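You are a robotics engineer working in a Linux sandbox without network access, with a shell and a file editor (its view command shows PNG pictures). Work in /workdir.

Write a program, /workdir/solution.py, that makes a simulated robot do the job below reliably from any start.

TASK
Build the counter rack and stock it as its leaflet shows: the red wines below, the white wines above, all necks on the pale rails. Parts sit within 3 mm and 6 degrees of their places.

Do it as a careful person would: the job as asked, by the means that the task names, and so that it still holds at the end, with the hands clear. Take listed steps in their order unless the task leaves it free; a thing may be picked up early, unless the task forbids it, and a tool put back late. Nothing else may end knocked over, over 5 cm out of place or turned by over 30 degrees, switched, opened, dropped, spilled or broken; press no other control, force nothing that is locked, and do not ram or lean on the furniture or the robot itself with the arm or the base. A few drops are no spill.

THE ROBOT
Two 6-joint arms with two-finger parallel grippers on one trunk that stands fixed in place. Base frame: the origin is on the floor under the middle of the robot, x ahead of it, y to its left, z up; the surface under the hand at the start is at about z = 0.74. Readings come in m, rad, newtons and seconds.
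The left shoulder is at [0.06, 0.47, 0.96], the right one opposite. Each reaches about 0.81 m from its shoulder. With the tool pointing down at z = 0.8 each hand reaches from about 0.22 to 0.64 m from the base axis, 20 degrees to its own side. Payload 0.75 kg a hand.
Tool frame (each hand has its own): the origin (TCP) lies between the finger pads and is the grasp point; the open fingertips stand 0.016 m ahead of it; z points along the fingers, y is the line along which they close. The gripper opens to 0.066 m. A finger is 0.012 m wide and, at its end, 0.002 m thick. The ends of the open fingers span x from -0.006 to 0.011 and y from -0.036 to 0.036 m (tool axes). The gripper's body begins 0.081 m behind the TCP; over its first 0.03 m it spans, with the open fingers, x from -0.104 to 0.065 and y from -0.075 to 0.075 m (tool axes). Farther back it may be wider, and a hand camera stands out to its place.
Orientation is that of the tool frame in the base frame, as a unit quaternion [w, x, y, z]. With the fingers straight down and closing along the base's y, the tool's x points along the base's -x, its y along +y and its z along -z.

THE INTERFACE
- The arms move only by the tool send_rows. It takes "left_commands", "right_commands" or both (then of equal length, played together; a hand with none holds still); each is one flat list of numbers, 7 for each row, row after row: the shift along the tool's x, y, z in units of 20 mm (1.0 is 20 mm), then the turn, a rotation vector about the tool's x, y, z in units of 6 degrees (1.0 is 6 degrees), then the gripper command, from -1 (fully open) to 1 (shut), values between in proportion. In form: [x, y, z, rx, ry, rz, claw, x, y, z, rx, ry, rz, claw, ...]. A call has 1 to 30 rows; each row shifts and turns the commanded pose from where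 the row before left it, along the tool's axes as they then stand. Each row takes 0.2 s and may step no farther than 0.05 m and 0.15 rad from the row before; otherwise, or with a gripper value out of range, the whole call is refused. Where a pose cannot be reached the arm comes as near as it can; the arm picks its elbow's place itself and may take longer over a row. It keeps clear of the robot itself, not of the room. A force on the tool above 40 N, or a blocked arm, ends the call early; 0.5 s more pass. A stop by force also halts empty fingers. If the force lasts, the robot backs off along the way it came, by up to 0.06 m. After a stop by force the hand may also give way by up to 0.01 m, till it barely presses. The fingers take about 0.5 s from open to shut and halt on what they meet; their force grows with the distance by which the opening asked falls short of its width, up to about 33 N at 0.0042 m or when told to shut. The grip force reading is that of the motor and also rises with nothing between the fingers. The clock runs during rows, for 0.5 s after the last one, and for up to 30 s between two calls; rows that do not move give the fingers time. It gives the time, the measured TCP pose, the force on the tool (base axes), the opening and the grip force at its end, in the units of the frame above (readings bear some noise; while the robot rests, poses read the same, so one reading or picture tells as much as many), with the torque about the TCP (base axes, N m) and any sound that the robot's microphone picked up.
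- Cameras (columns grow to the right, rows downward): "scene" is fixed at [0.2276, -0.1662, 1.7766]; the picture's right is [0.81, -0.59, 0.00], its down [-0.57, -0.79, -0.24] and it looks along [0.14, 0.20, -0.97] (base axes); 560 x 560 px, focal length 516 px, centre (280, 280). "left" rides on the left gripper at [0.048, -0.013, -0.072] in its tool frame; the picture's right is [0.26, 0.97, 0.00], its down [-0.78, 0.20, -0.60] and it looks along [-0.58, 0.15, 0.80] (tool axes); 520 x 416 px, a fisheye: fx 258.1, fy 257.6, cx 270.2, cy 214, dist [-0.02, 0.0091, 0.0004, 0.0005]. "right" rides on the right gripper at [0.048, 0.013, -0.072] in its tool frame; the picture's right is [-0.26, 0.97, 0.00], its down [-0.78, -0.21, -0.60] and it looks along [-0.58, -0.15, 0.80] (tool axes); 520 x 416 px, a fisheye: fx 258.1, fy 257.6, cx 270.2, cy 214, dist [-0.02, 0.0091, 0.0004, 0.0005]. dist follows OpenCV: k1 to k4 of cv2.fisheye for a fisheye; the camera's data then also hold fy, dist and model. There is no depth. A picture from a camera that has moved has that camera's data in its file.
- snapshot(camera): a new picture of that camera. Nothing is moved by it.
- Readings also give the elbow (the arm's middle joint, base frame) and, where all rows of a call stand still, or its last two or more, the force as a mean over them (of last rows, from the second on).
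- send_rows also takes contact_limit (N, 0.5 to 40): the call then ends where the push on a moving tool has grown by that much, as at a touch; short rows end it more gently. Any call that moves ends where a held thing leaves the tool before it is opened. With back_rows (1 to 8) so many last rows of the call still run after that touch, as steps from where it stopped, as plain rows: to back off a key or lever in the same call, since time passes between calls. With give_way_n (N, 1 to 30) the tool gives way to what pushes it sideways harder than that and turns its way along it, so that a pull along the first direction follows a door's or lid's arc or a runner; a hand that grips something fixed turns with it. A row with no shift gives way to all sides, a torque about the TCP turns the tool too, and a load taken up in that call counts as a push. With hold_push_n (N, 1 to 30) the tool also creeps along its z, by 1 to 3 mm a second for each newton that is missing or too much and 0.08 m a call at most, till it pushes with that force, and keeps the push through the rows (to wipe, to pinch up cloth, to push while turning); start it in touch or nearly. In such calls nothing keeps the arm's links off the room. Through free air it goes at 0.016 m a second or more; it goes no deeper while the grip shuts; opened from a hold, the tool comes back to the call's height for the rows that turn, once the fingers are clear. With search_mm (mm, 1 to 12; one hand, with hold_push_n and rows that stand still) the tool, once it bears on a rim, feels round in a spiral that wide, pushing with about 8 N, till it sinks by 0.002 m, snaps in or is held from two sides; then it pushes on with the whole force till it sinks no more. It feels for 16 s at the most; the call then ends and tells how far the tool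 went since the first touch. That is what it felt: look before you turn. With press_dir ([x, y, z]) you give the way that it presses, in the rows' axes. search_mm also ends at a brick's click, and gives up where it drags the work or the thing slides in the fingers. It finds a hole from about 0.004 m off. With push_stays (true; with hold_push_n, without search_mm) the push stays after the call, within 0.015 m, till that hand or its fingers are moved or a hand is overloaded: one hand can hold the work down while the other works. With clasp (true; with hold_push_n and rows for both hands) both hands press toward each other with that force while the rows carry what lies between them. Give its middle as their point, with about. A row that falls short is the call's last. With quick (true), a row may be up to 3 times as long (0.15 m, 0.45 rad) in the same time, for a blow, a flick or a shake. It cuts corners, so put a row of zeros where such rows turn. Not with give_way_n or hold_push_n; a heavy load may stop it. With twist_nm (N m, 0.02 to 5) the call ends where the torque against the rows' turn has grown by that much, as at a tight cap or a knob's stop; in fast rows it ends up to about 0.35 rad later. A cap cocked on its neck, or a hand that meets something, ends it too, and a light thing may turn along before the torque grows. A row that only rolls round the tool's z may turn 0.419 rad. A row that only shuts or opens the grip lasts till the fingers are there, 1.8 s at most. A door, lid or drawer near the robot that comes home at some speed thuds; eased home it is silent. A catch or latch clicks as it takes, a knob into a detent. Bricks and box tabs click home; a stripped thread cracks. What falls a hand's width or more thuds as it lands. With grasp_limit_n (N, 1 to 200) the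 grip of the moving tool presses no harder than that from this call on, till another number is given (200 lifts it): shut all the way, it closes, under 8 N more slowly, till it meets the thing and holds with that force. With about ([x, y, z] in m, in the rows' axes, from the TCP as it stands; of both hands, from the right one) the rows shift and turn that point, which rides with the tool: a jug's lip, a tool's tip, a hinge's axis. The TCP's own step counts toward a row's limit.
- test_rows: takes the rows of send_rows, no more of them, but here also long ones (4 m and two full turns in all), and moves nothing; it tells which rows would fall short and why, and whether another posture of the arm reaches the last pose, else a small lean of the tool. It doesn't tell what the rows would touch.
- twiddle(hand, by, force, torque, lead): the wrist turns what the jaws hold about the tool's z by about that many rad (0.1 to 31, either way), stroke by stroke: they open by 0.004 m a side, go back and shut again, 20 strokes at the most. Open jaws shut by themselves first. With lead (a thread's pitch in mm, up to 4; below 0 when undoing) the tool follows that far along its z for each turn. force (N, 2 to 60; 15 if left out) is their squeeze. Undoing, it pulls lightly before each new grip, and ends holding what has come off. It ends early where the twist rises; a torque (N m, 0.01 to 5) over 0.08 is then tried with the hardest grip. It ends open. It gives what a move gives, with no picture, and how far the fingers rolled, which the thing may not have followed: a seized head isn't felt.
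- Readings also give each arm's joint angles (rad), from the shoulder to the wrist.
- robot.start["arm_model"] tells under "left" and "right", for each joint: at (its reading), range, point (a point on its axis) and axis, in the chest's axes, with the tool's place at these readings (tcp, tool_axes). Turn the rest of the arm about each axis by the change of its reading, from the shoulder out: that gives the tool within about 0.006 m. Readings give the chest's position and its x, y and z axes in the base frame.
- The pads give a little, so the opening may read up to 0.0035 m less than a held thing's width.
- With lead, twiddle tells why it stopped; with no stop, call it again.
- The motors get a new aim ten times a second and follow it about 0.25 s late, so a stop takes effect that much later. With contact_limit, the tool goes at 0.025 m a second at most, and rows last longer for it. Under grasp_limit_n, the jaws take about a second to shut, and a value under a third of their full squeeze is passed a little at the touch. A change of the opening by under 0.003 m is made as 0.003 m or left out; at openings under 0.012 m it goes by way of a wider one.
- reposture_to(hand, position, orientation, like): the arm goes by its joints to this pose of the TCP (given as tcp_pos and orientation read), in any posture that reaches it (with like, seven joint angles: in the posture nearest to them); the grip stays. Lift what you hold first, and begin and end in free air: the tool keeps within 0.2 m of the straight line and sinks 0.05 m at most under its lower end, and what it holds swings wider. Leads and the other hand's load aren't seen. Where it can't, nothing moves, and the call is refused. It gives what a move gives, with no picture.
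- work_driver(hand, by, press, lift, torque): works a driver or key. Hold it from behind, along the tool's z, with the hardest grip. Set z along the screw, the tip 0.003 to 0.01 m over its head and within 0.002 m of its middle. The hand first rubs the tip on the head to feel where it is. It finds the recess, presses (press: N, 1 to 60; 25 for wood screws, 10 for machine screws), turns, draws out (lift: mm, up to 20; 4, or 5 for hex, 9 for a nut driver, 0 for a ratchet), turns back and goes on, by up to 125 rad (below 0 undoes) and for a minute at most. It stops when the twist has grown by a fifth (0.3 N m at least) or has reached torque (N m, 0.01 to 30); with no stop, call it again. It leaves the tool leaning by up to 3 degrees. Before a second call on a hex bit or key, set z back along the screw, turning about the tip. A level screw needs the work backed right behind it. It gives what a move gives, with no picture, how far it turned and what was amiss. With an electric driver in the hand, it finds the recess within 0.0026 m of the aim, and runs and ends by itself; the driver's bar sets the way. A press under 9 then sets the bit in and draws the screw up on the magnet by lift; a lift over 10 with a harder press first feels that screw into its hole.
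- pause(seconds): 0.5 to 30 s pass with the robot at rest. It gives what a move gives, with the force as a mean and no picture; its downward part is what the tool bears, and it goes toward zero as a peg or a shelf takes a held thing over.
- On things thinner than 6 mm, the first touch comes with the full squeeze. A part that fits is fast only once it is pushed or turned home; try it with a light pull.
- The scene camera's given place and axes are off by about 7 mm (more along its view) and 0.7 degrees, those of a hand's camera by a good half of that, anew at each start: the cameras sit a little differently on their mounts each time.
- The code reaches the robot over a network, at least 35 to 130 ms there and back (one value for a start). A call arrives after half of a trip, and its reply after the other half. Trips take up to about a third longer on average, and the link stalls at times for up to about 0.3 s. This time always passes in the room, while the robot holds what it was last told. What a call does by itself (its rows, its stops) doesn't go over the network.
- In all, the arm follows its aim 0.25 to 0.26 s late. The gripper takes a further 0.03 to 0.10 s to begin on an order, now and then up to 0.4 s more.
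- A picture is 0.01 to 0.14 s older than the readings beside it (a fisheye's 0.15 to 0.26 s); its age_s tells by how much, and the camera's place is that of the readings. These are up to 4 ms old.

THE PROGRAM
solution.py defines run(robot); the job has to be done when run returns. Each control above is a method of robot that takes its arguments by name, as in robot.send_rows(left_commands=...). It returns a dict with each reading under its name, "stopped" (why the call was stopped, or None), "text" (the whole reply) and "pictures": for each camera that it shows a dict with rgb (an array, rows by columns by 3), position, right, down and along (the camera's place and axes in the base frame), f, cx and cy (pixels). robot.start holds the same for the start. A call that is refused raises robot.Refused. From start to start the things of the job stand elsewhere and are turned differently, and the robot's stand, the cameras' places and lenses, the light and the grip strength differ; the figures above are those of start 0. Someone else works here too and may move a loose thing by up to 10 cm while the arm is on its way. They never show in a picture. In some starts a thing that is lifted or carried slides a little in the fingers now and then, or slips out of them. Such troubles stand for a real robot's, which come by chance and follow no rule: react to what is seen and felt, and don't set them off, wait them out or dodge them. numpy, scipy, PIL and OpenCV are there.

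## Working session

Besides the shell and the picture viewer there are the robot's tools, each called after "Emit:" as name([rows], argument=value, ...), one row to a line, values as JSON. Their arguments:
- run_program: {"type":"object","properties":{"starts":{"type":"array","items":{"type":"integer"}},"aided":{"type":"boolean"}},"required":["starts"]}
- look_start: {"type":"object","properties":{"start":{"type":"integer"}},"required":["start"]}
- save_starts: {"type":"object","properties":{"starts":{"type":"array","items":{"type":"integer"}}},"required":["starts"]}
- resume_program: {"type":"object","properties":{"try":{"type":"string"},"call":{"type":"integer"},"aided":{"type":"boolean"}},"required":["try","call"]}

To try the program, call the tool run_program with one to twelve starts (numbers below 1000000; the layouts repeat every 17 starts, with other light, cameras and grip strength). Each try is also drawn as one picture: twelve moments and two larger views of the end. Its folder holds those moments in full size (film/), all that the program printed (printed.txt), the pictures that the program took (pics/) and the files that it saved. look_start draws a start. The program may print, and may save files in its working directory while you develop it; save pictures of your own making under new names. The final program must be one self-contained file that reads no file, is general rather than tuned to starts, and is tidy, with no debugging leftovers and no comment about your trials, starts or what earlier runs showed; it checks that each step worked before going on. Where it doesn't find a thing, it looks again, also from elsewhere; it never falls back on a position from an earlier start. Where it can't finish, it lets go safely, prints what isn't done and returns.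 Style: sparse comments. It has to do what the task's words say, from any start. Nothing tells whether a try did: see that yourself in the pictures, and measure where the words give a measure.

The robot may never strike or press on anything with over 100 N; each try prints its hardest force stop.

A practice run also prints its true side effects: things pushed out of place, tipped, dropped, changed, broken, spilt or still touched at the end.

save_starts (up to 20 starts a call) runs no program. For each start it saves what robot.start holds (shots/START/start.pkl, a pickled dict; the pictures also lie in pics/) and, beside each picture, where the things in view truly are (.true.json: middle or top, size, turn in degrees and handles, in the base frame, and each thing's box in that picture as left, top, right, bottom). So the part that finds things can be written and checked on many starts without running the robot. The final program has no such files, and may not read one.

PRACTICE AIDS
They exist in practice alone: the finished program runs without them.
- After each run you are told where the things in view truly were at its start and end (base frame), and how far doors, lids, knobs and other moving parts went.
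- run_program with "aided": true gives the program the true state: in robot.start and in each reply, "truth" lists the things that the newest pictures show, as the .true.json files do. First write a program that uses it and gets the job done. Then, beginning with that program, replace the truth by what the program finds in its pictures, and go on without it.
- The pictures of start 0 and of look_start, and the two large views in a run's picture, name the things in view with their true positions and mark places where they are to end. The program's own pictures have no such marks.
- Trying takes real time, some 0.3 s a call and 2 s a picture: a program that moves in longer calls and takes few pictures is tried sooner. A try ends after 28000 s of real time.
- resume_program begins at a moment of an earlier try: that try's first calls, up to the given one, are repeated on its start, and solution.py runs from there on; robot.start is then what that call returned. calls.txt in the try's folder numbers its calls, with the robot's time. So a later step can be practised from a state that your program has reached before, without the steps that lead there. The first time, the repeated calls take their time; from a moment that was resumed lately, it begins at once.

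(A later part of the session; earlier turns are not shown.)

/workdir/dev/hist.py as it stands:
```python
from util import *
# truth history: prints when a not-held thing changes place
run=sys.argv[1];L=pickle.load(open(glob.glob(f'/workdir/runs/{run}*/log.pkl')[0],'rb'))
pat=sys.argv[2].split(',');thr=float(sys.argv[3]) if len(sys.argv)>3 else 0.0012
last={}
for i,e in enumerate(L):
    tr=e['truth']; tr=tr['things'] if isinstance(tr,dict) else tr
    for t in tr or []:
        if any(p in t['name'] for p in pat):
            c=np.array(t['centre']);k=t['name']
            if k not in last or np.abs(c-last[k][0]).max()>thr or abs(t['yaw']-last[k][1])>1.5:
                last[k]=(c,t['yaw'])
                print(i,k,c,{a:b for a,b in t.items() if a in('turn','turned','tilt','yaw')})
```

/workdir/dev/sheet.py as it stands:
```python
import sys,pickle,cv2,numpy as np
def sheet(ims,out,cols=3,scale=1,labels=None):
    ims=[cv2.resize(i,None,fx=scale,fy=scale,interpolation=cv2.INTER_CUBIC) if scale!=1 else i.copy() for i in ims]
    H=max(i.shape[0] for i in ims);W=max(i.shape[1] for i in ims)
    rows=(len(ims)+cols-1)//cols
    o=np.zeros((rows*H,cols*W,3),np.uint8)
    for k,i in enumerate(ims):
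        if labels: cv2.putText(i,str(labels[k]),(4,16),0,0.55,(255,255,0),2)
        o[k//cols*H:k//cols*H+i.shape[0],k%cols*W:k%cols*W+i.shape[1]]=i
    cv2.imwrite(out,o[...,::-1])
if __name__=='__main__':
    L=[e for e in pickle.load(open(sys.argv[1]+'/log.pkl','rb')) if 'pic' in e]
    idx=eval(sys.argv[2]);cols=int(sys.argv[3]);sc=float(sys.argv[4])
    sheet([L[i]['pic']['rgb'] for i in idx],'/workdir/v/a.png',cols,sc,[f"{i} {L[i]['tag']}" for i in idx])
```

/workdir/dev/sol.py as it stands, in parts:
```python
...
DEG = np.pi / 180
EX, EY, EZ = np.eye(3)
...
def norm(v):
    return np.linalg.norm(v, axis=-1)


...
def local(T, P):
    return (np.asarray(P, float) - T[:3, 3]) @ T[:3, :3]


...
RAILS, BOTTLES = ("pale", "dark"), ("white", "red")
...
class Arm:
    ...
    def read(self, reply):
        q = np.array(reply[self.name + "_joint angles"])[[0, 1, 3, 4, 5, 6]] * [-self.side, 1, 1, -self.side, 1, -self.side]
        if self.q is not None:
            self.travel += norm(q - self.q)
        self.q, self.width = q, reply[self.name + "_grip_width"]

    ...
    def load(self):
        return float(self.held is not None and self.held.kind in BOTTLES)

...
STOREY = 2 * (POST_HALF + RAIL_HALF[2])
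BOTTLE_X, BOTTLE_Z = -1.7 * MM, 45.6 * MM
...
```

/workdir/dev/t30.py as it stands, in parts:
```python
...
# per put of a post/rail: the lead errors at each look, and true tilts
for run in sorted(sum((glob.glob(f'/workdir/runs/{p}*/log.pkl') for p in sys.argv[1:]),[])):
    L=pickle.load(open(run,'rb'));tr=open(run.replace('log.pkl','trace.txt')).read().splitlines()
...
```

```bash
cd /workdir/runs/015_start39 && grep -n "TAKE dark" trace.txt; awk '/TAKE dark/{f=1} f&&/PUT/{g=1} g{print; n++} n>60{exit}' trace.txt | cut -c1-190
```

```text
305: 374.6 TAKE dark left cost 2.2 [0.543 0.180 0.764] -> [0.433 -0.105 0.849] grip [0 -8 7] tool z [-0.14 -0.57 -0.81] x [-0.22 -0.78 0.58] 
 393.1 PUT slot cost 0.7 [0.433 -0.106 0.849] tool z [-0.00 -0.58 -0.81]
 398.3    follow 19 miss [-2.6 -1.3 -2.3] [-6 4 -3 8 3 -4] F [-12 17 -1] w 21.1
 398.3 look 79 c253 l 0.2s d[0.0 1.2 -1.0][-0.0 -0.0 -0.1] board 0.79 base 0.51/168 held 0.62/220 slid[0.2 -0.1 -0.2][0.1 -0.3 0.2] err[-0.9 -0.7 -0.1] tilt 1
 400.0    follow 3 miss [-0.4 -0.5 0.8] [-1 -5 8 -3 -9 2] F [2 -3 4] w 21.1
 401.1    follow 1 miss [0.6 0.1 -0.1] [0 0 0 3 -2 -0] F [3 -4 0] w 21.1
 402.1    follow 1 miss [-0.7 0.1 -0.1] [0 0 0 -2 3 -0] F [-8 8 -1] w 21.1
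 403.3    follow 1 miss [0.6 0.6 0.1] [0 0 -2 7 2 -5] F [-2 3 1] w 21.1
 404.3    follow 1 miss [-0.5 -1.0 -0.1] [0 -1 6 -11 -9 11] F [4 -5 4] w 21.1
 404.3   settled 2.3
 404.3 look 80 c259 l 0.2s d[0.5 -0.3 -0.1][0.1 0.1 -0.2] board 0.80 base 0.54/188 held 0.64/220 slid[0.0 -0.0 -0.0][0.1 -0.0 0.0] err[0.2 -1.5 -0.1] tilt 1
 404.3   settled 5.2
 405.7    follow 1 miss [0.7 -0.1 1.9] [0 -2 -2 3 0 -1] F [10 -13 -7] w 21.1
 406.7    follow 1 miss [1.4 -0.6 1.6] [0 0 -4 4 -3 1] F [16 -19 -2] w 21.1
 407.7    follow 1 miss [-0.1 0.4 -0.3] [0 0 0 2 2 -1] F [6 -7 -4] w 21.1
 408.8    follow 1 miss [0.2 -0.9 4.4] [0 0 -14 2 12 -4] F [-10 11 -3] w 21.1
 408.8   settled 3.6
 408.8 look 81 c264 l 0.2s d[0.2 -0.1 0.4][-0.1 0.1 0.1] board 0.81 base 0.53/180 held 0.64/220 slid[-0.0 -0.0 0.0][0.0 0.0 0.1] err[0.9 -1.3 -0.1] tilt 0
 408.8   settled 3.9
 410.1    follow 1 miss [1.1 -1.6 4.7] [0 0 -13 1 5 -1] F [9 -10 2] w 21.1
 411.1    follow 1 miss [0.7 -1.1 2.5] [0 0 -6 -1 -0 1] F [9 -11 1] w 21.1
 412.1    follow 1 miss [-0.4 -0.5 0.3] [0 0 0 -4 -0 5] F [8 -12 -1] w 21.1
 413.2    follow 1 miss [-0.4 -0.5 0.3] [0 0 0 -4 -0 5] F [8 -12 -1] w 21.1
 413.2   settled 1.5
 413.2 look 82 c269 l 0.2s d[0.0 0.2 -0.3][0.1 0.0 0.0] board 0.80 base 0.54/182 held 0.60/220 slid[-0.0 -0.0 -0.0][0.2 -0.0 0.1] err[0.4 -1.4 -0.4] tilt 0
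 413.2   settled 1.2
 415.7    follow 7 miss [0.5 -3.6 6.8] [-1 -3 -9 -9 -3 -0] F [10 -11 10] w 21.1
 415.7 look 83 c271 l 0.2s d[0.4 0.5 0.5][-0.0 0.0 0.0] board 0.75 base 0.53/183 held 0.62/227 slid[-0.0 0.1 -0.0][-0.3 -4.9 0.2] err[1.2 -1.2 -0.6] tilt 4
 417.7    follow 4 miss [0.8 1.2 -2.1] [2 5 -5 5 7 -3] F [1 -1 -8] w 21.1
 417.7 look 84 c273 l 0.2s d[-1.6 -0.3 -1.3][0.0 0.1 0.1] board 0.76 base 0.55/183 held 0.65/230 slid[0.1 -0.1 -0.1][-0.1 -0.2 -0.1] err[-0.0 -1.1 -0.4] tilt 4
 419.2    follow 2 miss [0.8 0.2 -0.0] [1 3 -6 2 5 -3] F [17 -20 -4] w 21.1
 420.3    follow 1 miss [-0.9 0.9 -0.9] [0 -1 3 1 4 -1] F [5 -7 -6] w 21.1
 421.3    follow 1 miss [0.3 -0.4 -1.3] [0 0 7 -8 -11 3] F [15 -18 -4] w 21.1
 422.3    follow 1 miss [0.5 0.4 -0.4] [0 0 0 5 -1 -5] F [0 -1 -4] w 21.1
 423.3    follow 1 miss [0.5 0.4 -0.4] [0 0 0 5 -1 -5] F [1 -2 -4] w 21.1
 423.3   settled 1.5
 423.3 look 85 c279 l 0.2s d[0.3 0.1 0.2][-0.1 0.0 -0.0] board 0.77 base 0.57/161 held 0.63/230 slid[-0.0 0.1 0.0][-0.1 -0.0 0.0] err[0.3 -0.9 -0.8] tilt 0
 423.3   settled 1.8
 424.7    follow 1 miss [0.3 0.7 -0.6] [0 0 0 7 1 -6] F [-1 2 -4] w 21.1
 425.7    follow 1 miss [0.1 0.8 -0.7] [0 0 0 7 2 -6] F [-3 4 -2] w 21.1
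 426.7    follow 1 miss [0.1 0.8 -0.7] [0 0 0 7 2 -6] F [-3 4 -3] w 21.1
 427.8    follow 1 miss [0.1 0.8 -0.7] [0 0 0 7 2 -6] F [-3 4 -3] w 21.1
 427.8   settled 1.5
 427.8 look 86 c284 l 0.2s d[-0.4 -0.4 -0.0][-0.1 -0.1 -0.0] board 0.76 base 0.55/175 held 0.65/230 slid[0.0 -0.0 -0.0][0.1 0.0 0.1] err[0.1 -0.9 -1.0] tilt 0
 427.8   settled 1.7
 429.1    follow 1 miss [0.8 -0.6 0.1] [0 0 2 -4 -8 7] F [4 -5 -3] w 21.1
 430.1    follow 1 miss [-1.1 0.0 -0.1] [0 0 0 -4 5 2] F [-7 9 -4] w 21.1
 431.2    follow 1 miss [0.3 -0.8 0.7] [0 0 0 -6 -4 2] F [12 -13 -1] w 21.1
 432.3    follow 1 miss [0.4 0.0 -0.5] [0 0 2 -0 -4 2] F [12 -13 -2] w 21.1
 432.3   settled 1.2
 432.3 look 87 c289 l 0.2s d[0.4 -0.0 0.2][0.1 0.0 -0.1] board 0.78 base 0.55/175 held 0.63/230 slid[-0.0 0.0 0.0][-0.1 0.0 -0.0] err[1.2 -1.9 -0.2] tilt 1
 432.3   settled 4.6
 433.6    follow 1 miss [0.2 -0.7 4.1] [0 -6 0 -3 -1 3] F [10 -12 -7] w 21.1
 434.7    follow 1 miss [-0.1 -0.2 3.3] [0 -6 1 -1 1 1] F [-1 3 3] w 21.1
 435.7    follow 1 miss [-0.6 0.4 -2.6] [0 4 0 -0 2 -0] F [-9 11 1] w 21.1
 436.7    follow 1 miss [-0.9 -0.8 2.8] [-3 -7 6 2 -7 3] F [15 -16 -6] w 21.1
 436.7   settled 2.7
 436.7 look 88 c294 l 0.2s d[-0.1 0.0 0.3][-0.0 0.0 0.1] board 0.78 base 0.52/168 held 0.64/229 slid[-0.0 -0.1 0.0][0.2 0.1 0.1] err[1.7 -1.8 -0.9] tilt 0
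 436.7   settled 3.0
 439.3    follow 7 miss [-0.3 -3.2 7.9] [-2 -8 -3 -12 -4 7] F [-0 1 9] w 21.1
 439.3 look 89 c296 l 0.2s d[0.1 0.6 -0.7][0.1 0.1 0.1] board 0.73 base 0.50/172 held 0.60/238 slid[-0.1 0.0 0.2][0.1 -4.6 -0.0] err[1.3 -1.8 -0.9] tilt 4
 441.2    follow 4 miss [0.5 0.3 0.4] [2 0 -1 -4 2 8] F [6 -8 -8] w 21.1
```

```bash
cd /workdir/dev && cat show.py | head -40; python show.py 015_start39 "[79,82,88,96]" 2 1.5
```

```text
from util import *
run=sys.argv[1];L=pickle.load(open(glob.glob(f'/workdir/runs/{run}*/log.pkl')[0],'rb'))
idx=eval(sys.argv[2]);cols=int(sys.argv[3]);sc=float(sys.argv[4]);ims=[]
for i in idx:
    e=L[i];v=View(e['pic']);v.T=e['T']
    im=draw(v,[] if len(sys.argv)>5 else [Thing(k,T) for k,T in e['things']],[Thing('f',e['tool'],Fingers(e['width']))],gamma=0.7)
    ims.append(cv2.resize(im,None,fx=sc/2,fy=sc/2,interpolation=cv2.INTER_AREA))
sheet(ims,'/workdir/v/a.png',cols,1,idx)
```

View /workdir/v/a.png

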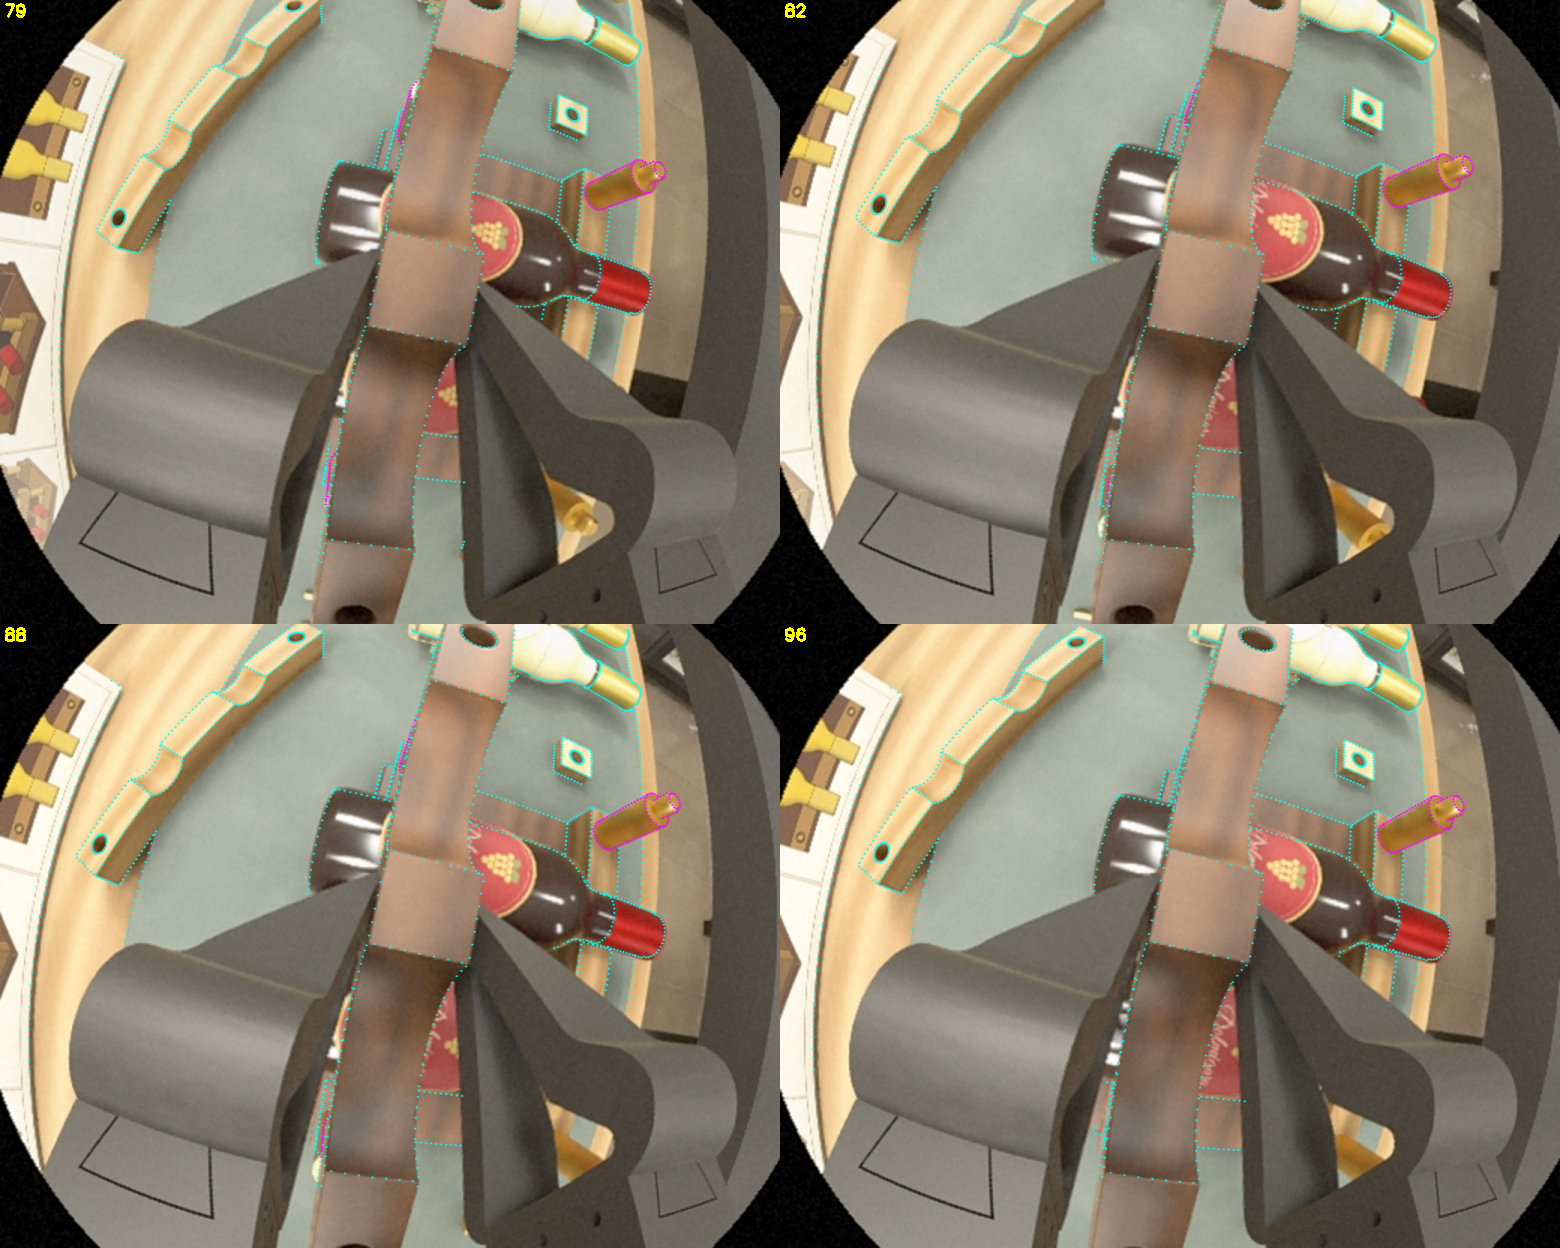

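```bash
cd /workdir/dev && cat util.py | head -50; cat > t40.py <<'E'
from util import *
import re
np.set_printoptions(precision=1,suppress=True)
for run in sorted(sum((glob.glob(f'/workdir/runs/{p}*/log.pkl') for p in sys.argv[1:]),[])):
    L=pickle.load(open(run,'rb'));tr=open(run.replace('log.pkl','trace.txt')).read().splitlines()
    print(run.split('/')[-2]);cur=None
    for l in tr:
        if 'TAKE' in l: kind=l.split()[2];arm=l.split()[3][0]
        if 'PUT slot' in l and kind in BOTTLES: cur=[];tz=l.split('tool z')[1]
        elif cur is not None and ' look ' in l and 'FAILED' not in l: cur.append(int(l.split()[2]))
        elif cur is not None and ('JUDGE' in l or 'TROUBLE' in l):
            s=''
            for i in cur[-5:]:
                e=L[i];B=[T for k,T in e['things'] if k=='base'][0];P=e['things'][-1 if e['held'] else e['focus']][1]
                b=[t for t in e['truth'] if 'base' in t['name']]
                if not b: continue
                t=local(B,P[:3,3]);bc=np.array(b[0]['centre'])
                near=min([t_ for t_ in e['truth'] if 'wine' in t_['name']],key=lambda t_:norm(np.array(t_['centre'])-bc+0.02*EZ-t))
                s+=' %s(%.1f|%.0f z%.1f)'%('h' if e['held'] else 'f',t[0]*1000,(near['centre'][0]-bc[0])*1000,(t[2]-BOTTLE_Z-STOREY*(kind=='white'))*1000)
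            print(' ',kind[0],arm,tz,s);cur=None
E
python t40.py 012 015
```

```text
import sys,pickle,json,time,glob;sys.path.insert(0,'/workdir/dev')
import numpy as np,cv2
import sol
from sol import *
from sheet import sheet
np.set_printoptions(precision=4,suppress=True,linewidth=170)
def truth(s):
    seen={}
    for c in ['scene','left','right']:
        for t in json.load(open(f'/workdir/shots/{s}/pics/000_{c}.true.json'))['things']: seen[(t['name'],tuple(t['centre']))]=t
    return list(seen.values())
def true_things(tr):
    out=[]
    for t in tr:
        n=t['name'];c=np.array(t['centre']);yaw=t['yaw']*DEG;tl=t['tilt']*DEG
        if 'post' in n: out.append(Thing('post',frame(c+(0.0005*EZ if not tl else 0),rz(yaw)@rx(-tl))))
        elif 'rail' in n: out.append(Thing(n[:4],frame(c,rz(yaw+np.pi/2)@ry(tl))))
        elif 'quarter' in n: out.append(Thing('red' if 'red' in n else 'white',frame(c+0.0005*EZ,ry(-np.pi/2))))
        elif 'base' in n: out.append(Thing('base',frame(c-0.02*EZ,rz(yaw+np.pi/2))))
        elif 'board' in n: out.append(Thing('board',frame(c-0.001*EZ,rz(yaw+np.pi/2))))
    return out
def rpose(r,h):
    w,x,y,z=r[h+'_orientation'];return frame(r[h+'_tcp_pos'],Rotation.from_quat([x,y,z,w]).as_matrix())
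def draw(view,things,blockers=(),scale=2,gamma=0.8):
    im=cv2.resize((255*(view.rgb/255.)**gamma).astype(np.uint8),None,fx=scale,fy=scale,interpolation=cv2.INTER_CUBIC)
    for t in things:
        P=t.edges(view.eye)[:,:3];P=P[view.visible(P,list(things)+list(blockers))]
        for u in (view.project(P)+0.5)*scale-0.5: cv2.circle(im,tuple(np.rint(u*16).astype(int)),12,(0,255,255) if t.kind!='post' else (255,0,255),-1,cv2.LINE_AA,4)
    return im
def pics(run): return [e for e in pickle.load(open(f'/workdir/runs/{run}/log.pkl','rb')) if 'pic' in e]
def darkmask(v):
    m=(v.smooth.max(-1)<62).astype(np.uint8)
    m=cv2.morphologyEx(m,cv2.MORPH_OPEN,np.ones((5,5)))
    n,lab=cv2.connectedComponents(m)
    m=np.isin(lab,[l for l in np.unique(lab[-6,40:-40]) if l]).astype(np.uint8)
    v.usable[cv2.dilate(m,np.ones((9,9)))>0]=0
def survey(s):
    import glob
    L=pickle.load(open(glob.glob(f'/workdir/runs/00[78]_start{s}/log.pkl')[0],'rb'))
    views=[];tr={}
    for e in L:
        v=View(e['pic']);v.T=e['T'];views.append(v)
        if 'tool' in e:
            for side in (1,-1): v.cover(v.usable,apply(e['tool'],(FINGER_POINTS+e['width']/2*EY)*(1,side,1)),3)
            v.usable[380:]=0
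        for t in e['truth']['things'] if isinstance(e['truth'],dict) else e['truth']: tr[(t['name'],tuple(t['centre']))]=t
    fixed=[Thing(k,L[0][k]) for k in ('board','base','leaflet')]
    if s==22: views=views[1:]
    tt=true_things(tr.values());tb=[t for t in tt if t.kind=='board'][0]
    M=fixed[0].T@inv(tb.T)
012_start34Traceback (most recent call last):
  File "/workdir/dev/t40.py", line 18, in <module>
    near=min([t_ for t_ in e['truth'] if 'wine' in t_['name']],key=lambda t_:norm(np.array(t_['centre'])-bc+0.02*EZ-t))
ValueError: min() iterable argument is empty
```

```bash
cd /workdir/dev && sed -i "s/if 'wine' in t_\['name'\]/if 'quarter' in t_['name']/" t40.py && python t40.py 012 015; cat ../shots/0/pics/000_scene.true.json | head -c 1500
```

```text
012_start34
  r l  [0.15 -0.11 -0.98]  h(0.3|0 z7.6) h(-1.3|-2 z4.5) h(-1.6|-2 z1.4) f(-1.7|-2 z0.9) f(-1.8|-2 z-0.0)
  r l  [0.01 -0.11 -0.99]  h(-2.1|-2 z16.2) h(-2.1|-2 z4.5) h(-2.0|-2 z-0.3) f(-1.7|-2 z-0.4) f(-1.3|-2 z-0.0)
  w r  [0.15 0.11 -0.98]  h(-1.7|-2 z17.4) h(-1.8|-2 z4.4) h(-1.9|-2 z1.9) f(-1.9|-2 z2.0) f(-2.4|-2 z-0.0)
  w r  [0.01 0.12 -0.99]  h(-1.6|-1 z16.8) h(-2.5|-2 z5.0) h(-0.5|0 z2.0) f(0.1|0 z1.9) f(-0.3|0 z-0.0)
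  w l  [-0.01 -0.25 -0.97]  h(-3.4|-3 z3.2) h(-2.0|-2 z3.1) h(-1.0|-1 z2.0) f(-0.9|-1 z2.0) f(-1.4|-1 z-0.0)
012_start36
  r l  [0.14 -0.36 -0.92]  h(-3.0|-3 z15.2) h(-1.9|-2 z4.9) h(-2.1|-2 z0.7) f(-1.7|-2 z0.9) f(-1.9|-2 z-0.0)
  r r  [0.01 0.00 -1.00]  h(-1.5|-2 z17.6) h(-1.6|-2 z5.4) h(-2.3|-2 z1.7) f(-2.2|-2 z0.3) f(-2.4|-2 z-0.0)
  r l  [0.15 -0.34 -0.93]  h(-0.4|-3 z17.1) h(-1.2|-4 z2.5) h(-1.2|-4 z2.4) f(-3.8|-4 z1.2) f(-3.8|-4 z-0.0)
  r r  [-0.01 -0.24 -0.97]  h(-3.0|-3 z2.7) h(-1.4|-1 z3.6) h(-1.9|-2 z0.8) f(-1.3|-2 z0.9) f(-1.5|-2 z-0.0)
  w r  [-0.13 0.01 -0.99]  h(-1.1|-1 z17.0) h(-2.4|-2 z4.1) h(-2.9|-3 z1.4) f(-2.5|-3 z1.6) f(-3.0|-3 z-0.0)
  w r  [0.01 0.12 -0.99]  h(-1.8|-1 z14.8) h(-1.6|-1 z3.2) h(-0.5|0 z2.1) f(-0.3|0 z1.9) f(-1.0|0 z-0.0)
012_start44
  r l  [0.16 -0.13 -0.98]  h(0.4|0 z8.0) h(-1.1|-1 z4.0) h(-1.7|-2 z1.0) f(-1.9|-2 z-0.2) f(-1.8|-2 z-0.0)
  r r  [0.14 0.00 -0.99]  h(-1.9|-2 z14.4) h(-1.6|-2 z5.0) h(-0.8|-1 z1.5) f(-0.9|-1 z0.7) f(-1.0|-1 z-0.0)
  r l  [0.14 -0.12 -0.98]  h(-1.8|-2 z15.2) h(-1.4|-2 z3.8) h(-1.4|-2 z0.1) f(-1.4|-2 z-0.4) f(-1.3|-2 z-0.0)
  w r  [0.00 0.13 -0.99]  h(-1.6|-1 z15.8) h(-1.1|-1 z5.2) h(-0.6|-1 z1.6) f(-0.2|-1 z1.9) f(-0.7|-1 z-0.0)
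  w r  [0.01 0.12 -0.99]  h(-0.4|-1 z4.3) h(-2.0|-3 z5.0) h(-0.9|-2 z1.8) f(-0.9|-2 z1.8) f(-1.5|-2 z-0.0)
012_start46
  r l  [-0.00 -0.12 -0.99]  h(-1.7|-2 z16.0) h(-1.1|-1 z4.0) h(-0.7|-1 z1.0) f(-1.0|-1 z0.3) f(-0.3|-1 z-0.0)
  r l  [0.00 -0.14 -0.99]  h(-2.2|-2 z15.8) h(-1.6|-2 z4.4) h(-1.6|-1 z0.4) f(-2.3|-1 z-0.0) f(-2.4|-1 z-0.0)
  w r  [0.15 0.14 -0.98]  h(-3.7|-3 z4.0) h(-2.1|-1 z4.3) h(-1.3|-1 z2.1) f(-1.8|-1 z2.3) f(-2.0|-1 z-0.0)
  w r  [0.02 0.14 -0.99]  h(-1.4|-2 z16.4) h(-1.7|-2 z5.8) h(-1.0|-2 z2.5) f(-1.1|-1 z1.9) f(-1.5|-1 z-0.0)
015_start35
  r l  [0.51 -0.18 -0.84]  h(-3.5|-4 z9.3) h(-2.0|-2 z5.6) h(-2.1|-3 z0.3) f(-1.9|-3 z-0.2) f(-2.2|-3 z-0.0)
  r r  [0.10 0.06 -0.99]  h(-1.3|-1 z5.7) h(-1.0|-1 z3.6) h(-1.8|-2 z1.4) f(-1.8|-2 z0.9) f(-2.2|-2 z-0.0)
  r l  [0.11 -0.46 -0.88]  h(-2.6|-2 z15.5) h(-2.4|-2 z2.4) h(-1.3|-1 z2.3) f(-0.8|-1 z0.1) f(-1.4|-1 z-0.0)
  r r  [0.29 -0.18 -0.94]  h(-2.2|0 z12.2) h(-0.5|1 z15.4) h(-0.1|0 z14.9) h(-2.6|-2 z12.0) h(-3.6|-1 z10.9)
  r r  [0.22 -0.13 -0.97]  h(-5.2|-5 z41.5) h(-1.5|-2 z16.7) h(-0.2|-2 z15.8) h(-0.9|-3 z14.3) h(2.3|-3 z16.6)
  r r  [-0.01 -0.01 -1.00]  h(-3.9|-12 z3.4) h(-3.0|-11 z2.9) h(-2.6|-10 z1.8) f(-3.8|-10 z1.3) f(-4.4|-10 z-0.0)
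015_start37
  r l  [0.32 -0.44 -0.84]  h(-0.3|-2 z2.7) h(-0.6|-2 z2.7) h(-1.2|-2 z3.7) h(0.7|-1 z2.4) h(-0.5|-2 z3.2)
  r r  [0.19 0.13 -0.97]  h(-3.0|-3 z14.4) h(-1.8|-2 z4.4) h(-1.5|-2 z1.7) f(-1.6|-2 z0.9) f(-1.6|-2 z-0.0)
  r l  [0.30 -0.52 -0.80]  h(-0.9|-1 z5.7) h(-0.6|-1 z5.4) h(-1.8|-2 z4.7) h(0.4|0 z2.8) h(-0.5|0 z2.7)
  r r  [0.41 -0.07 -0.91]  h(-1.1|-1 z7.5) h(-1.6|-1 z4.5) h(-0.8|0 z1.6) f(-1.2|0 z1.4) f(-0.8|0 z-0.0)
  w r  [0.20 0.14 -0.97]  h(-2.2|-2 z14.4) h(-1.2|-1 z3.5) h(-0.9|-1 z2.2) f(-0.1|0 z2.4) f(-0.8|0 z-0.0)
  w r  [0.01 0.14 -0.99]  h(-2.1|-2 z16.0) h(-1.3|-1 z5.1) h(-1.4|-1 z1.6) f(-0.9|-1 z1.8) f(-1.3|-1 z-0.0)
015_start39
  r l  [0.40 -0.14 -0.91]  h(-0.4|-1 z4.1) h(-0.8|-1 z4.3) h(-0.8|-2 z1.3) f(-1.3|-2 z0.0) f(-1.5|-2 z-0.0)
  r r  [0.01 -0.00 -1.00]  h(-1.3|-2 z15.9) h(-2.0|-2 z2.7) h(-0.9|-1 z1.7) f(-0.9|-1 z-0.2) f(-1.0|-1 z-0.0)
  r l  [-0.01 -0.42 -0.91]  h(-2.9|-2 z16.7) h(-1.4|-2 z4.8) h(-1.3|-2 z0.9) f(-1.2|-1 z1.1) f(-1.6|-1 z0.0)
  w r  [0.00 0.09 -1.00]  h(-1.5|-2 z15.0) h(-1.7|-2 z3.9) h(-2.7|-3 z1.6) f(-2.1|-3 z2.0) f(-3.5|-3 z-0.0)
  w r  [0.09 0.09 -0.99]  h(-1.6|-2 z16.0) h(-2.5|-3 z3.9) h(-2.0|-2 z2.0) f(-2.3|-2 z2.1) f(-3.2|-2 z-0.0)
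  w r  [0.01 -0.07 -1.00]  h(-0.7|-1 z17.4) h(-2.3|-2 z4.6) h(-1.5|-2 z1.8) f(-1.2|-2 z1.8) f(-2.5|-2 z-0.0)
015_start40
  r l  [0.11 -0.40 -0.91]  h(-2.8|-3 z8.3) h(-1.8|-2 z5.0) h(-1.7|-2 z0.8) f(-2.1|-2 z-0.3) f(-1.1|-2 z0.0)
  r l  [0.02 -0.20 -0.98]  h(-0.1|0 z4.5) h(-1.5|-2 z5.2) h(-1.0|-1 z1.3) f(-0.9|-1 z-1.0) f(-1.0|-1 z-0.0)
  w r  [0.12 0.41 -0.90]  h(-0.6|-1 z5.7) h(-0.9|-1 z4.1) h(-1.7|-2 z1.6) f(-1.7|-2 z1.9) f(-2.1|-2 z-0.0)
  w r  [0.10 0.21 -0.97]  h(-1.9|-2 z14.4) h(-1.4|-1 z4.0) h(-1.8|-2 z1.7) f(-1.9|-2 z2.0) f(-2.5|-2 z-0.0)
015_start41
  r r  [0.21 0.41 -0.89]  h(-1.0|-1 z16.3) h(-1.2|-1 z4.6) h(-1.2|-1 z1.1) f(-0.4|-1 z0.5) f(-1.0|-1 z-0.0)
  r l  [0.21 -0.47 -0.86]  h(-1.5|-2 z15.3) h(-1.4|-1 z4.9) h(-2.2|-2 z2.3) f(-2.2|-2 z0.8) f(-3.2|-2 z-0.0)
  r r  [-0.09 0.42 -0.90]  h(-0.7|33 z41.0) h(-1.3|33 z16.8) h(-0.3|33 z13.9)
  r r  [-0.30 0.14 -0.94]  h(2.6|35 z52.8)
  r r  [-0.31 0.16 -0.94]  h(1.8|34 z51.7)
  r r  [-0.39 0.00 -0.92]  h(-2.5|30 z13.8) h(-1.2|30 z11.8) h(-0.7|31 z9.0) h(-0.2|32 z9.3) h(0.1|31 z8.0)
  r r  [0.03 0.13 -0.99]  h(-1.8|27 z14.9) h(0.6|30 z9.4) h(1.9|30 z10.1) h(2.7|30 z9.9) h(2.1|30 z9.8)
  r r  [0.30 0.21 -0.93]  h(2.7|33 z52.3) h(9.1|40 z52.6)
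  r r  [0.32 -0.18 -0.93]  h(-2.0|28 z40.5) h(-2.1|28 z14.4) h(0.6|30 z10.3) h(0.6|31 z10.2) h(1.2|30 z10.4)
  r r  [0.30 -0.07 -0.95]  h(2.5|31 z52.9)
  r r  [0.11 -0.40 -0.91]  h(-2.1|25 z16.3) h(-1.5|26 z10.4) h(-1.0|26 z10.7) h(-1.1|25 z9.5) h(-1.2|25 z10.4)
  r r  [0.48 -0.17 -0.86]  h(-2.7|24 z6.8) h(-2.5|24 z6.8) h(-2.1|24 z7.3) h(-1.7|24 z7.2) h(-2.0|24 z10.1)
015_start42
  r l  [0.12 -0.20 -0.97]  h(0.7|1 z7.6) h(-1.5|-2 z3.5) h(-0.8|-1 z1.6) f(-0.7|-1 z0.4) f(-0.9|-1 z-0.0)
  r l  [-0.00 -0.13 -0.99]  h(-1.0|-1 z16.3) h(-1.6|-2 z5.7) h(-1.4|-1 z1.2) f(-1.3|-1 z-0.2) f(-1.3|-1 z-0.0)
  w r  [0.11 0.28 -0.95]  h(-2.7|-3 z3.2) h(-2.2|-3 z2.9) h(-1.7|-2 z2.2) f(-1.6|-2 z2.1) f(-2.4|-2 z-0.0)
  w r  [0.02 0.14 -0.99]  h(-2.1|-2 z15.2) h(-1.4|-2 z3.5) h(-1.2|-1 z2.0) f(-1.0|-1 z1.9) f(-1.6|-1 z-0.0)
{"time_s": 0.0, "things": [{"name": "brass rack post", "centre": [0.272, 0.117, 0.785], "size": [0.018, 0.018, 0.071], "yaw": -86.0, "tilt": 0, "foot_top_z": [0.75, 0.821], "box": [208, 270, 219, 284]}, {"name": "brass rack post", "centre": [0.485, -0.369, 0.785], "size": [0.018, 0.018, 0.071], "yaw": 18.0, "tilt": 0, "foot_top_z": [0.75, 0.821], "box": [443, 408, 460, 418]}, {"name": "brass rack post", "centre": [0.582, 0.113, 0.775], "size": [0.018, 0.018, 0.071], "yaw": 65.0, "tilt": 0, "foot_top_z": [0.74, 0.811], "box": [330, 188, 341, 205]}, {"name": "brass rack post", "centre": [0.529, -0.013, 0.785], "size": [0.018, 0.018, 0.071], "yaw": 148.0, "tilt": 0, "foot_top_z": [0.75, 0.821], "box": [347, 247, 359, 262]}, {"name": "pale neck rail", "centre": [0.565, -0.146, 0.764], "size": [0.208, 0.022, 0.028], "yaw": -108.0, "tilt": 0, "foot_top_z": [0.75, 0.778], "box": [382, 249, 432, 349]}, {"name": "dark body rail", "centre": [0.534, 0.125, 0.764], "size": [0.208, 0.022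, 0.028], "yaw": -90.0, "tilt": 0, "foot_top_z": [0.75, 0.778], "box": [281, 165, 348, 248]}, {"name": "sealed red quarter bottle", "centre": [0.365, 0.245, 0.775], "size": [0.051, 0.051, 0.188], "yaw": 90.0, "tilt": 90, "foot_top_z": [0.75, 0.801], "box": [176, 173, 258, 236]}, {"name": "sealed red quarter bottle", "centre": [0.365, 0.333, 0.775], "size": [0.051, 0.051, 0.188], "yaw": 90.0, "tilt": 90, "foot_top_z": [0.75, 0.801], "box": [153, 159, 234, 204]}, {"name": "sealed white quarter bottle", "cent
```

```bash
cd /workdir/dev && cat > t41.py <<'E'
from util import *
rows=[]
for run in sorted(sum((glob.glob(f'/workdir/runs/{p}*/log.pkl') for p in sys.argv[1:]),[])):
    L=pickle.load(open(run,'rb'))
    for i,e in enumerate(L):
        if e['held'] and e['things'][-1][0]=='post' and e['marks']:
            P=e['things'][-1][1]
            c=[t_ for t_ in e['truth'] if 'post' in t_['name']]
            if not c: continue
            near=min(c,key=lambda t_:norm(np.array(t_['centre'])-P[:3,3]))
            tt=min(near['tilt'],180-near['tilt']);est=np.arccos(abs(P[2,2]))/DEG
            if tt<30: rows.append((tt,est,e['marks'][-1][0],run.split('/')[-2],i))
r=np.array([x[:3] for x in rows])
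for t in np.unique(r[:,0]): s=r[r[:,0]==t];print(t,len(s),'est %.1f +- %.1f max %.1f min %.1f'%(s[:,1].mean(),s[:,1].std(),s[:,1].max(),s[:,1].min()),'share %.2f'%s[:,2].mean())
print([x for x in rows if abs(x[0]-x[1])>2])
E
python t41.py 012 015
```

```text
0.0 118 est 0.4 +- 0.2 max 0.9 min 0.0 share 0.70
1.0 106 est 0.7 +- 0.6 max 5.7 min 0.0 share 0.68
2.0 8 est 1.4 +- 0.4 max 1.9 min 0.5 share 0.75
3.0 1 est 2.5 +- 0.0 max 2.5 min 2.5 share 0.81
5.0 2 est 4.1 +- 0.7 max 4.8 min 3.4 share 0.73
6.0 2 est 4.0 +- 1.5 max 5.5 min 2.5 share 0.68
7.0 4 est 5.9 +- 2.1 max 7.3 min 2.3 share 0.67
8.0 6 est 7.3 +- 0.8 max 8.4 min 5.9 share 0.65
10.0 6 est 9.1 +- 0.7 max 10.1 min 8.2 share 0.66
13.0 2 est 12.7 +- 0.4 max 13.1 min 12.4 share 0.53
[(1, np.float64(5.663644344457829), np.float64(0.5707229511309214), '012_start44', 65), (6, np.float64(2.5286387260314855), np.float64(0.6193210240583327), '015_start35', 71), (8, np.float64(5.948319488802865), np.float64(0.5453719028090571), '015_start37', 106), (7, np.float64(2.3320420320913744), np.float64(0.5191261353463889), '015_start41', 15)]
```

```bash
cd /workdir/runs && grep -n -B7 -A6 "no straight" 015_start37/trace.txt | cut -c1-200; echo; grep -h "STOPPED" 01[25]*/trace.txt | cut -c1-220; echo; grep -n "TAKE\|TROUBLE\|PUT" 015_start40/trace.txt | cut -c1-110; cd ../dev; python hist.py 015_start40 pale 0.01
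```

```text
437- 559.4   settled 0.9
438- 559.4 look 105 c353 r 0.2s d[-0.2 -0.2 -0.2][-0.0 -0.0 0.1] board 0.62 base 0.55/351 held 0.55/87 slid[-0.0 -0.0 -0.0][0.0 -0.0 -0.1] err[0.5 -0.3 -0.9] tilt 1
439- 559.4   settled 1.0
440- 561.8    follow 6 miss [7.6 3.8 13.0] [-2 -20 -11 -20 -7 15] F [1 1 15] w 16.8
441- 561.8 look 106 c355 r 0.4s d[-0.0 -0.3 0.1][0.1 -0.0 -0.1] board 0.63 base 0.54/369 held 0.55/86 slid[0.5 0.3 -2.2][0.1 8.2 -0.5] err[-0.9 -0.9 0.1] tilt 8
442- 563.6    follow 2 miss [1.0 0.0 0.0] [0 2 -4 -12 3 11] F [-0 -1 -10] w 16.8
443- 563.6 look 107 c357 r 0.2s d[-0.3 0.3 -0.4][-0.0 0.0 0.1] board 0.62 base 0.56/383 held 0.60/84 slid[-0.4 -0.1 0.9][-0.4 1.9 0.1] err[0.6 -0.3 -0.7] tilt 8
444: 563.6 TROUBLE no straight way for the right arm
445- 563.6 FREE HANDS
446- 565.2 grip 0.0 -> 16.8
447- 566.9    follow 4 miss [0.2 -0.4 1.1] [-2 -2 -2 7 6 -10] F [0 1 -10] w 16.8
448- 566.9 PUT aside cost 0.5 [0.428 -0.259 0.785] tool z [0.50 -0.35 -0.80]
449- 573.1    follow 23 miss [2.4 -1.0 -2.2] [-6 6 0 -10 -9 8] F [1 2 3] w 16.8
450- 573.1 look 108 c361 r 0.2s d[-0.1 -1.4 0.0][-0.2 -0.1 -0.1] board 0.72 base 0.65/133 held 0.67/85 slid[0.0 -0.1 -0.2][-0.1 -0.5 -0.2] err[0.1 0.2 0.5] tilt 0

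 128.2 STOPPED stopped in row 6 (right hand): the force on the tool passed its limit at 40 N (the readings are from after the stop); the commanded pose is now the measured one
 130.9 STOPPED stopped in row 6 (right hand): the force on the tool passed its limit at 40 N (the readings are from after the stop); the commanded pose is now the measured one
 133.3 STOPPED stopped in row 4 (right hand): the force on the tool passed its limit at 40 N (the readings are from after the stop); the commanded pose is now the measured one
 203.3 STOPPED stopped in row 6 (right hand): the force on the tool passed its limit at 40 N (the readings are from after the stop); the commanded pose is now the measured one
 205.5 STOPPED stopped in row 3 (right hand): the force on the tool passed its limit at 40 N (the readings are from after the stop); the commanded pose is now the measured one
 207.6 STOPPED stopped in row 3 (right hand): the force on the tool passed its limit at 40 N (the readings are from after the stop); the commanded pose is now the measured one
 313.3 STOPPED stopped in row 6 (right hand): the force on the tool passed its limit at 40 N (the readings are from after the stop); the commanded pose is now the measured one
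 315.9 STOPPED stopped in row 5 (right hand): the force on the tool passed its limit at 40 N (the readings are from after the stop); the commanded pose is now the measured one
 318.6 STOPPED stopped in row 5 (right hand): the force on the tool passed its limit at 40 N (the readings are from after the stop); the commanded pose is now the measured one
 389.4 STOPPED stopped in row 7 (right hand): the force on the tool passed its limit at 40 N (the readings are from after the stop); the commanded pose is now the measured one
 392.2 STOPPED stopped in row 5 (right hand): the force on the tool passed its limit at 40 N (the readings are from after the stop); the commanded pose is now the measured one
 394.9 STOPPED stopped in row 5 (right hand): the force on the tool passed its limit at 40 N (the readings are from after the stop); the commanded pose is now the measured one
 480.3 STOPPED stopped in row 2 (right hand): the force on the tool passed its limit at 40 N (the readings are from after the stop); the commanded pose is now the measured one
 487.9 STOPPED stopped in row 6 (right hand): the force on the tool passed its limit at 40 N (the readings are from after the stop); the commanded pose is now the measured one
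 888.9 STOPPED stopped in row 5 (right hand): the force on the tool passed its limit at 51 N (the readings are from after the stop); the commanded pose is now the measured one
 179.2 STOPPED stopped in row 2 (left hand): the force on the tool passed its limit at 40 N (the readings are from after the stop); the commanded pose is now the measured one
 181.7 STOPPED stopped in row 4 (left hand): the force on the tool passed its limit at 40 N (the readings are from after the stop); the commanded pose is now the measured one
 184.3 STOPPED stopped in row 4 (left hand): the force on the tool passed its limit at 40 N (the readings are from after the stop); the commanded pose is now the measured one
 331.2 STOPPED stopped in row 2 (left hand): the force on the tool passed its limit at 40 N (the readings are from after the stop); the commanded pose is now the measured one
 333.8 STOPPED stopped in row 4 (left hand): the force on the tool passed its limit at 40 N (the readings are from after the stop); the commanded pose is now the measured one
 336.4 STOPPED stopped in row 4 (left hand): the force on the tool passed its limit at 40 N (the readings are from after the stop); the commanded pose is now the measured one
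 363.6 STOPPED stopped in row 7 (right hand): the held thing left the tool; the commanded pose is now the measured one
 564.2 STOPPED stopped in row 2 (right hand): the force on the tool passed its limit at 40 N (the readings are from after the stop); the commanded pose is now the measured one
 699.4 STOPPED stopped in row 2 (right hand): the force on the tool passed its limit at 40 N (the readings are from after the stop); the commanded pose is now the measured one
 824.3 STOPPED stopped in row 2 (right hand): the force on the tool passed its limit at 40 N (the readings are from after the stop); the commanded pose is now the measured one
 960.4 STOPPED stopped in row 5 (right hand): the force on the tool passed its limit at 40 N (the readings are from after the stop); the commanded pose is now the measured one
1097.2 STOPPED stopped in row 5 (right hand): the force on the tool passed its limit at 52 N (the readings are from after the stop); the commanded pose is now the measured one
1226.0 STOPPED stopped in row 2 (right hand): the force on the tool passed its limit at 56 N (the readings are from after the stop); the commanded pose is now the measured one
1355.8 STOPPED stopped in row 2 (right hand): the force on the tool passed its limit at 40 N (the readings are from after the stop); the commanded pose is now the measured one
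1467.2 STOPPED stopped in row 6 (right hand): the force on the tool passed its limit at 40 N (the readings are from after the stop); the commanded pose is now the measured one
1606.4 STOPPED stopped in row 5 (right hand): the force on the tool passed its limit at 49 N (the readings are from after the stop); the commanded pose is now the measured one
1765.8 STOPPED stopped in row 4 (right hand): the force on the tool passed its limit at 40 N (the readings are from after the stop); the commanded pose is now the measured one
 318.4 STOPPED stopped in row 4 (left hand): the held thing left the tool; the commanded pose is now the measured one

22:  47.0 TAKE red left cost 3.8 [0.417 0.315 0.776] -> [0.418 -0.054 0.796] grip [-7 -3 -21] tool z [0.11 -0.
35:  73.3 PUT slot cost 1.3 [0.418 -0.054 0.796] tool z [0.11 -0.40 -0.91]
74: 102.6 TAKE red left cost 1.9 [0.416 0.228 0.776] -> [0.418 0.019 0.796] grip [-4 -1 -22] tool z [-0.01 -0.
88: 117.0 PUT slot cost 1.1 [0.419 0.018 0.796] tool z [0.02 -0.20 -0.98]
121: 138.4 TAKE post right cost 0.5 [0.637 -0.184 0.776] -> [0.478 -0.107 0.813] grip [-0 0 14] tool z [0.37 0
140: 166.3 PUT slot cost 0.2 [0.478 -0.107 0.813] tool z [0.02 0.43 -0.90]
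153: 178.5 TAKE post left cost 0.4 [0.287 -0.020 0.776] -> [0.363 0.071 0.813] grip [4 0 13] tool z [0.00 -0.0
169: 205.5 PUT slot cost 0.0 [0.361 0.072 0.813] tool z [-0.00 -0.01 -1.00]
184: 222.0 TAKE post right cost 0.2 [0.371 -0.158 0.786] -> [0.363 -0.107 0.813] grip [3 0 13] tool z [0.00 0.
201: 245.6 PUT slot cost 0.1 [0.362 -0.107 0.813] tool z [0.05 0.08 -0.99]
223: 263.2 TAKE post left cost 0.2 [0.539 0.311 0.786] -> [0.478 0.071 0.813] grip [2 0 14] tool z [0.14 -0.15
236: 282.4 PUT slot cost 0.1 [0.478 0.071 0.813] tool z [0.06 -0.21 -0.98]
252: 297.4 TAKE pale right cost 1.6 [0.585 -0.142 0.764] -> [0.362 -0.017 0.849] grip [0 1 12] tool z [0.12 0.
258: 311.9 TROUBLE the pale part is not where it should be
288: 358.4 TAKE pale right cost 0.5 [0.544 -0.207 0.764] -> [0.362 -0.018 0.849] grip [0 4 11] tool z [-0.00 0
303: 376.9 PUT slot cost 0.2 [0.362 -0.018 0.849] tool z [-0.01 0.00 -1.00]
332: 398.0 TAKE dark left cost 11.9 [0.641 0.011 0.759] -> [0.478 -0.016 0.849] grip [0 98 7] tool z [0.20 -0.
346: 420.4 PUT slot cost 0.8 [0.477 -0.017 0.849] tool z [0.01 -0.59 -0.81]
367: 437.2 TAKE white right cost 3.7 [0.417 -0.351 0.776] -> [0.418 0.018 0.869] grip [-7 3 -21] tool z [0.10 
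380: 456.0 PUT slot cost 0.8 [0.418 0.018 0.869] tool z [0.12 0.41 -0.90]
414: 481.1 TAKE white right cost 2.1 [0.415 -0.262 0.776] -> [0.418 -0.052 0.869] grip [-4 1 -21] tool z [0.10
429: 496.0 PUT slot cost 1.2 [0.418 -0.054 0.869] tool z [0.10 0.21 -0.97]
0 pale neck rail [ 0.584 -0.125  0.764] {'yaw': -90.0, 'tilt': 0}
64 pale neck rail [ 0.547 -0.182  0.764] {'yaw': -90.0, 'tilt': 0}
77 pale neck rail [ 0.541 -0.191  0.804] {'yaw': -90.0, 'tilt': 1}
78 pale neck rail [0.36  0.001 0.89 ] {'yaw': -90.0, 'tilt': 1}
79 pale neck rail [0.362 0.    0.865] {'yaw': -90.0, 'tilt': 1}
83 pale neck rail [0.362 0.    0.849] {'yaw': -90.0, 'tilt': 1}
```

```bash
cd /workdir/dev && cat > t42.py <<'E'
from util import *
import collections
D=collections.defaultdict(list)
for run in sorted(sum((glob.glob(f'/workdir/runs/{p}*/log.pkl') for p in sys.argv[1:]),[])):
    L=pickle.load(open(run,'rb'))
    for i,e in enumerate(L):
        if e['marks']:
            for j,((k,T),(s,c)) in enumerate(zip(e['things'],e['marks'])):
                role='held' if e['held'] and j==len(e['things'])-1 else 'focus' if j==e['focus'] else ''
                if c>40: D[k,role].append((round(float(s),2),int(c),run.split('/')[-2][4:],i))
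for k,v in sorted(D.items()):
    s=np.array([x[0] for x in v]);print(k,len(s),np.percentile(s,[1,5,50]),sorted(v)[:4])
E
python t42.py 012 015_start37 015_start39 015_start40 015_start42
```

```text
('base', '') 969 [0.4468 0.5    0.63  ] [(0.33, 70, 'start44', 119), (0.35, 71, 'start46', 62), (0.37, 73, 'start39', 145), (0.38, 261, 'start39', 114)]
('board', '') 1085 [0.4684 0.56   0.73  ] [(0.43, 248, 'start42', 1), (0.43, 252, 'start36', 5), (0.44, 302, 'start37', 92), (0.45, 109, 'start42', 38)]
('dark', '') 507 [0.57 0.62 0.77] [(0.47, 44, 'start40', 34), (0.51, 76, 'start37', 193), (0.52, 72, 'start44', 118), (0.55, 52, 'start39', 58)]
('dark', 'focus') 30 [0.56  0.569 0.66 ] [(0.56, 213, 'start42', 65), (0.56, 259, 'start44', 82), (0.58, 197, 'start46', 68), (0.58, 252, 'start42', 77)]
('dark', 'held') 70 [0.5907 0.6045 0.65  ] [(0.57, 132, 'start37', 163), (0.6, 200, 'start36', 133), (0.6, 220, 'start39', 82), (0.6, 238, 'start39', 89)]
('leaflet', '') 457 [0.4112 0.656  0.87  ] [(0.31, 46, 'start44', 125), (0.38, 48, 'start39', 151), (0.38, 70, 'start36', 63), (0.39, 44, 'start39', 147)]
('pale', '') 568 [0.4268 0.51   0.69  ] [(0.07, 69, 'start40', 72), (0.13, 190, 'start40', 67), (0.17, 257, 'start40', 71), (0.24, 89, 'start40', 66)]
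('pale', 'focus') 31 [0.387 0.595 0.79 ] [(0.3, 201, 'start40', 65), (0.59, 187, 'start39', 108), (0.6, 179, 'start39', 109), (0.62, 167, 'start44', 90)]
('pale', 'held') 38 [0.5296 0.597  0.715 ] [(0.5, 200, 'start37', 156), (0.58, 237, 'start37', 158), (0.6, 202, 'start44', 92), (0.6, 209, 'start39', 110)]
('post', '') 505 [0.4044 0.602  0.72  ] [(0.28, 40, 'start39', 11), (0.31, 49, 'start39', 29), (0.33, 52, 'start39', 8), (0.34, 51, 'start39', 9)]
('post', 'focus') 121 [0.55 0.59 0.73] [(0.54, 98, 'start37', 136), (0.55, 77, 'start37', 135), (0.55, 94, 'start37', 93), (0.55, 96, 'start46', 61)]
('post', 'held') 205 [0.5304 0.572  0.69  ] [(0.51, 87, 'start37', 101), (0.53, 87, 'start37', 99), (0.53, 87, 'start37', 100), (0.54, 83, 'start37', 11)]
('red', '') 813 [0.3312 0.42   0.63  ] [(0.24, 44, 'start34', 69), (0.24, 47, 'start34', 93), (0.24, 47, 'start34', 94), (0.28, 100, 'start37', 153)]
('red', 'focus') 99 [0.4386 0.48   0.65  ] [(0.37, 134, 'start37', 68), (0.44, 121, 'start37', 81), (0.44, 122, 'start37', 67), (0.47, 121, 'start37', 66)]
('red', 'held') 148 [0.4  0.42 0.55] [(0.38, 135, 'start37', 50), (0.4, 134, 'start37', 52), (0.4, 135, 'start37', 51), (0.4, 135, 'start37', 54)]
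('white', '') 504 [0.2903 0.37   0.58  ] [(0.23, 42, 'start37', 18), (0.24, 44, 'start39', 42), (0.25, 47, 'start39', 45), (0.28, 48, 'start39', 44)]
('white', 'focus') 82 [0.5281 0.5905 0.65  ] [(0.52, 151, 'start39', 134), (0.53, 132, 'start39', 126), (0.53, 154, 'start39', 135), (0.58, 149, 'start46', 100)]
('white', 'held') 108 [0.5    0.5335 0.62  ] [(0.48, 140, 'start37', 172), (0.5, 131, 'start39', 128), (0.5, 133, 'start39', 137), (0.51, 133, 'start39', 122)]
```

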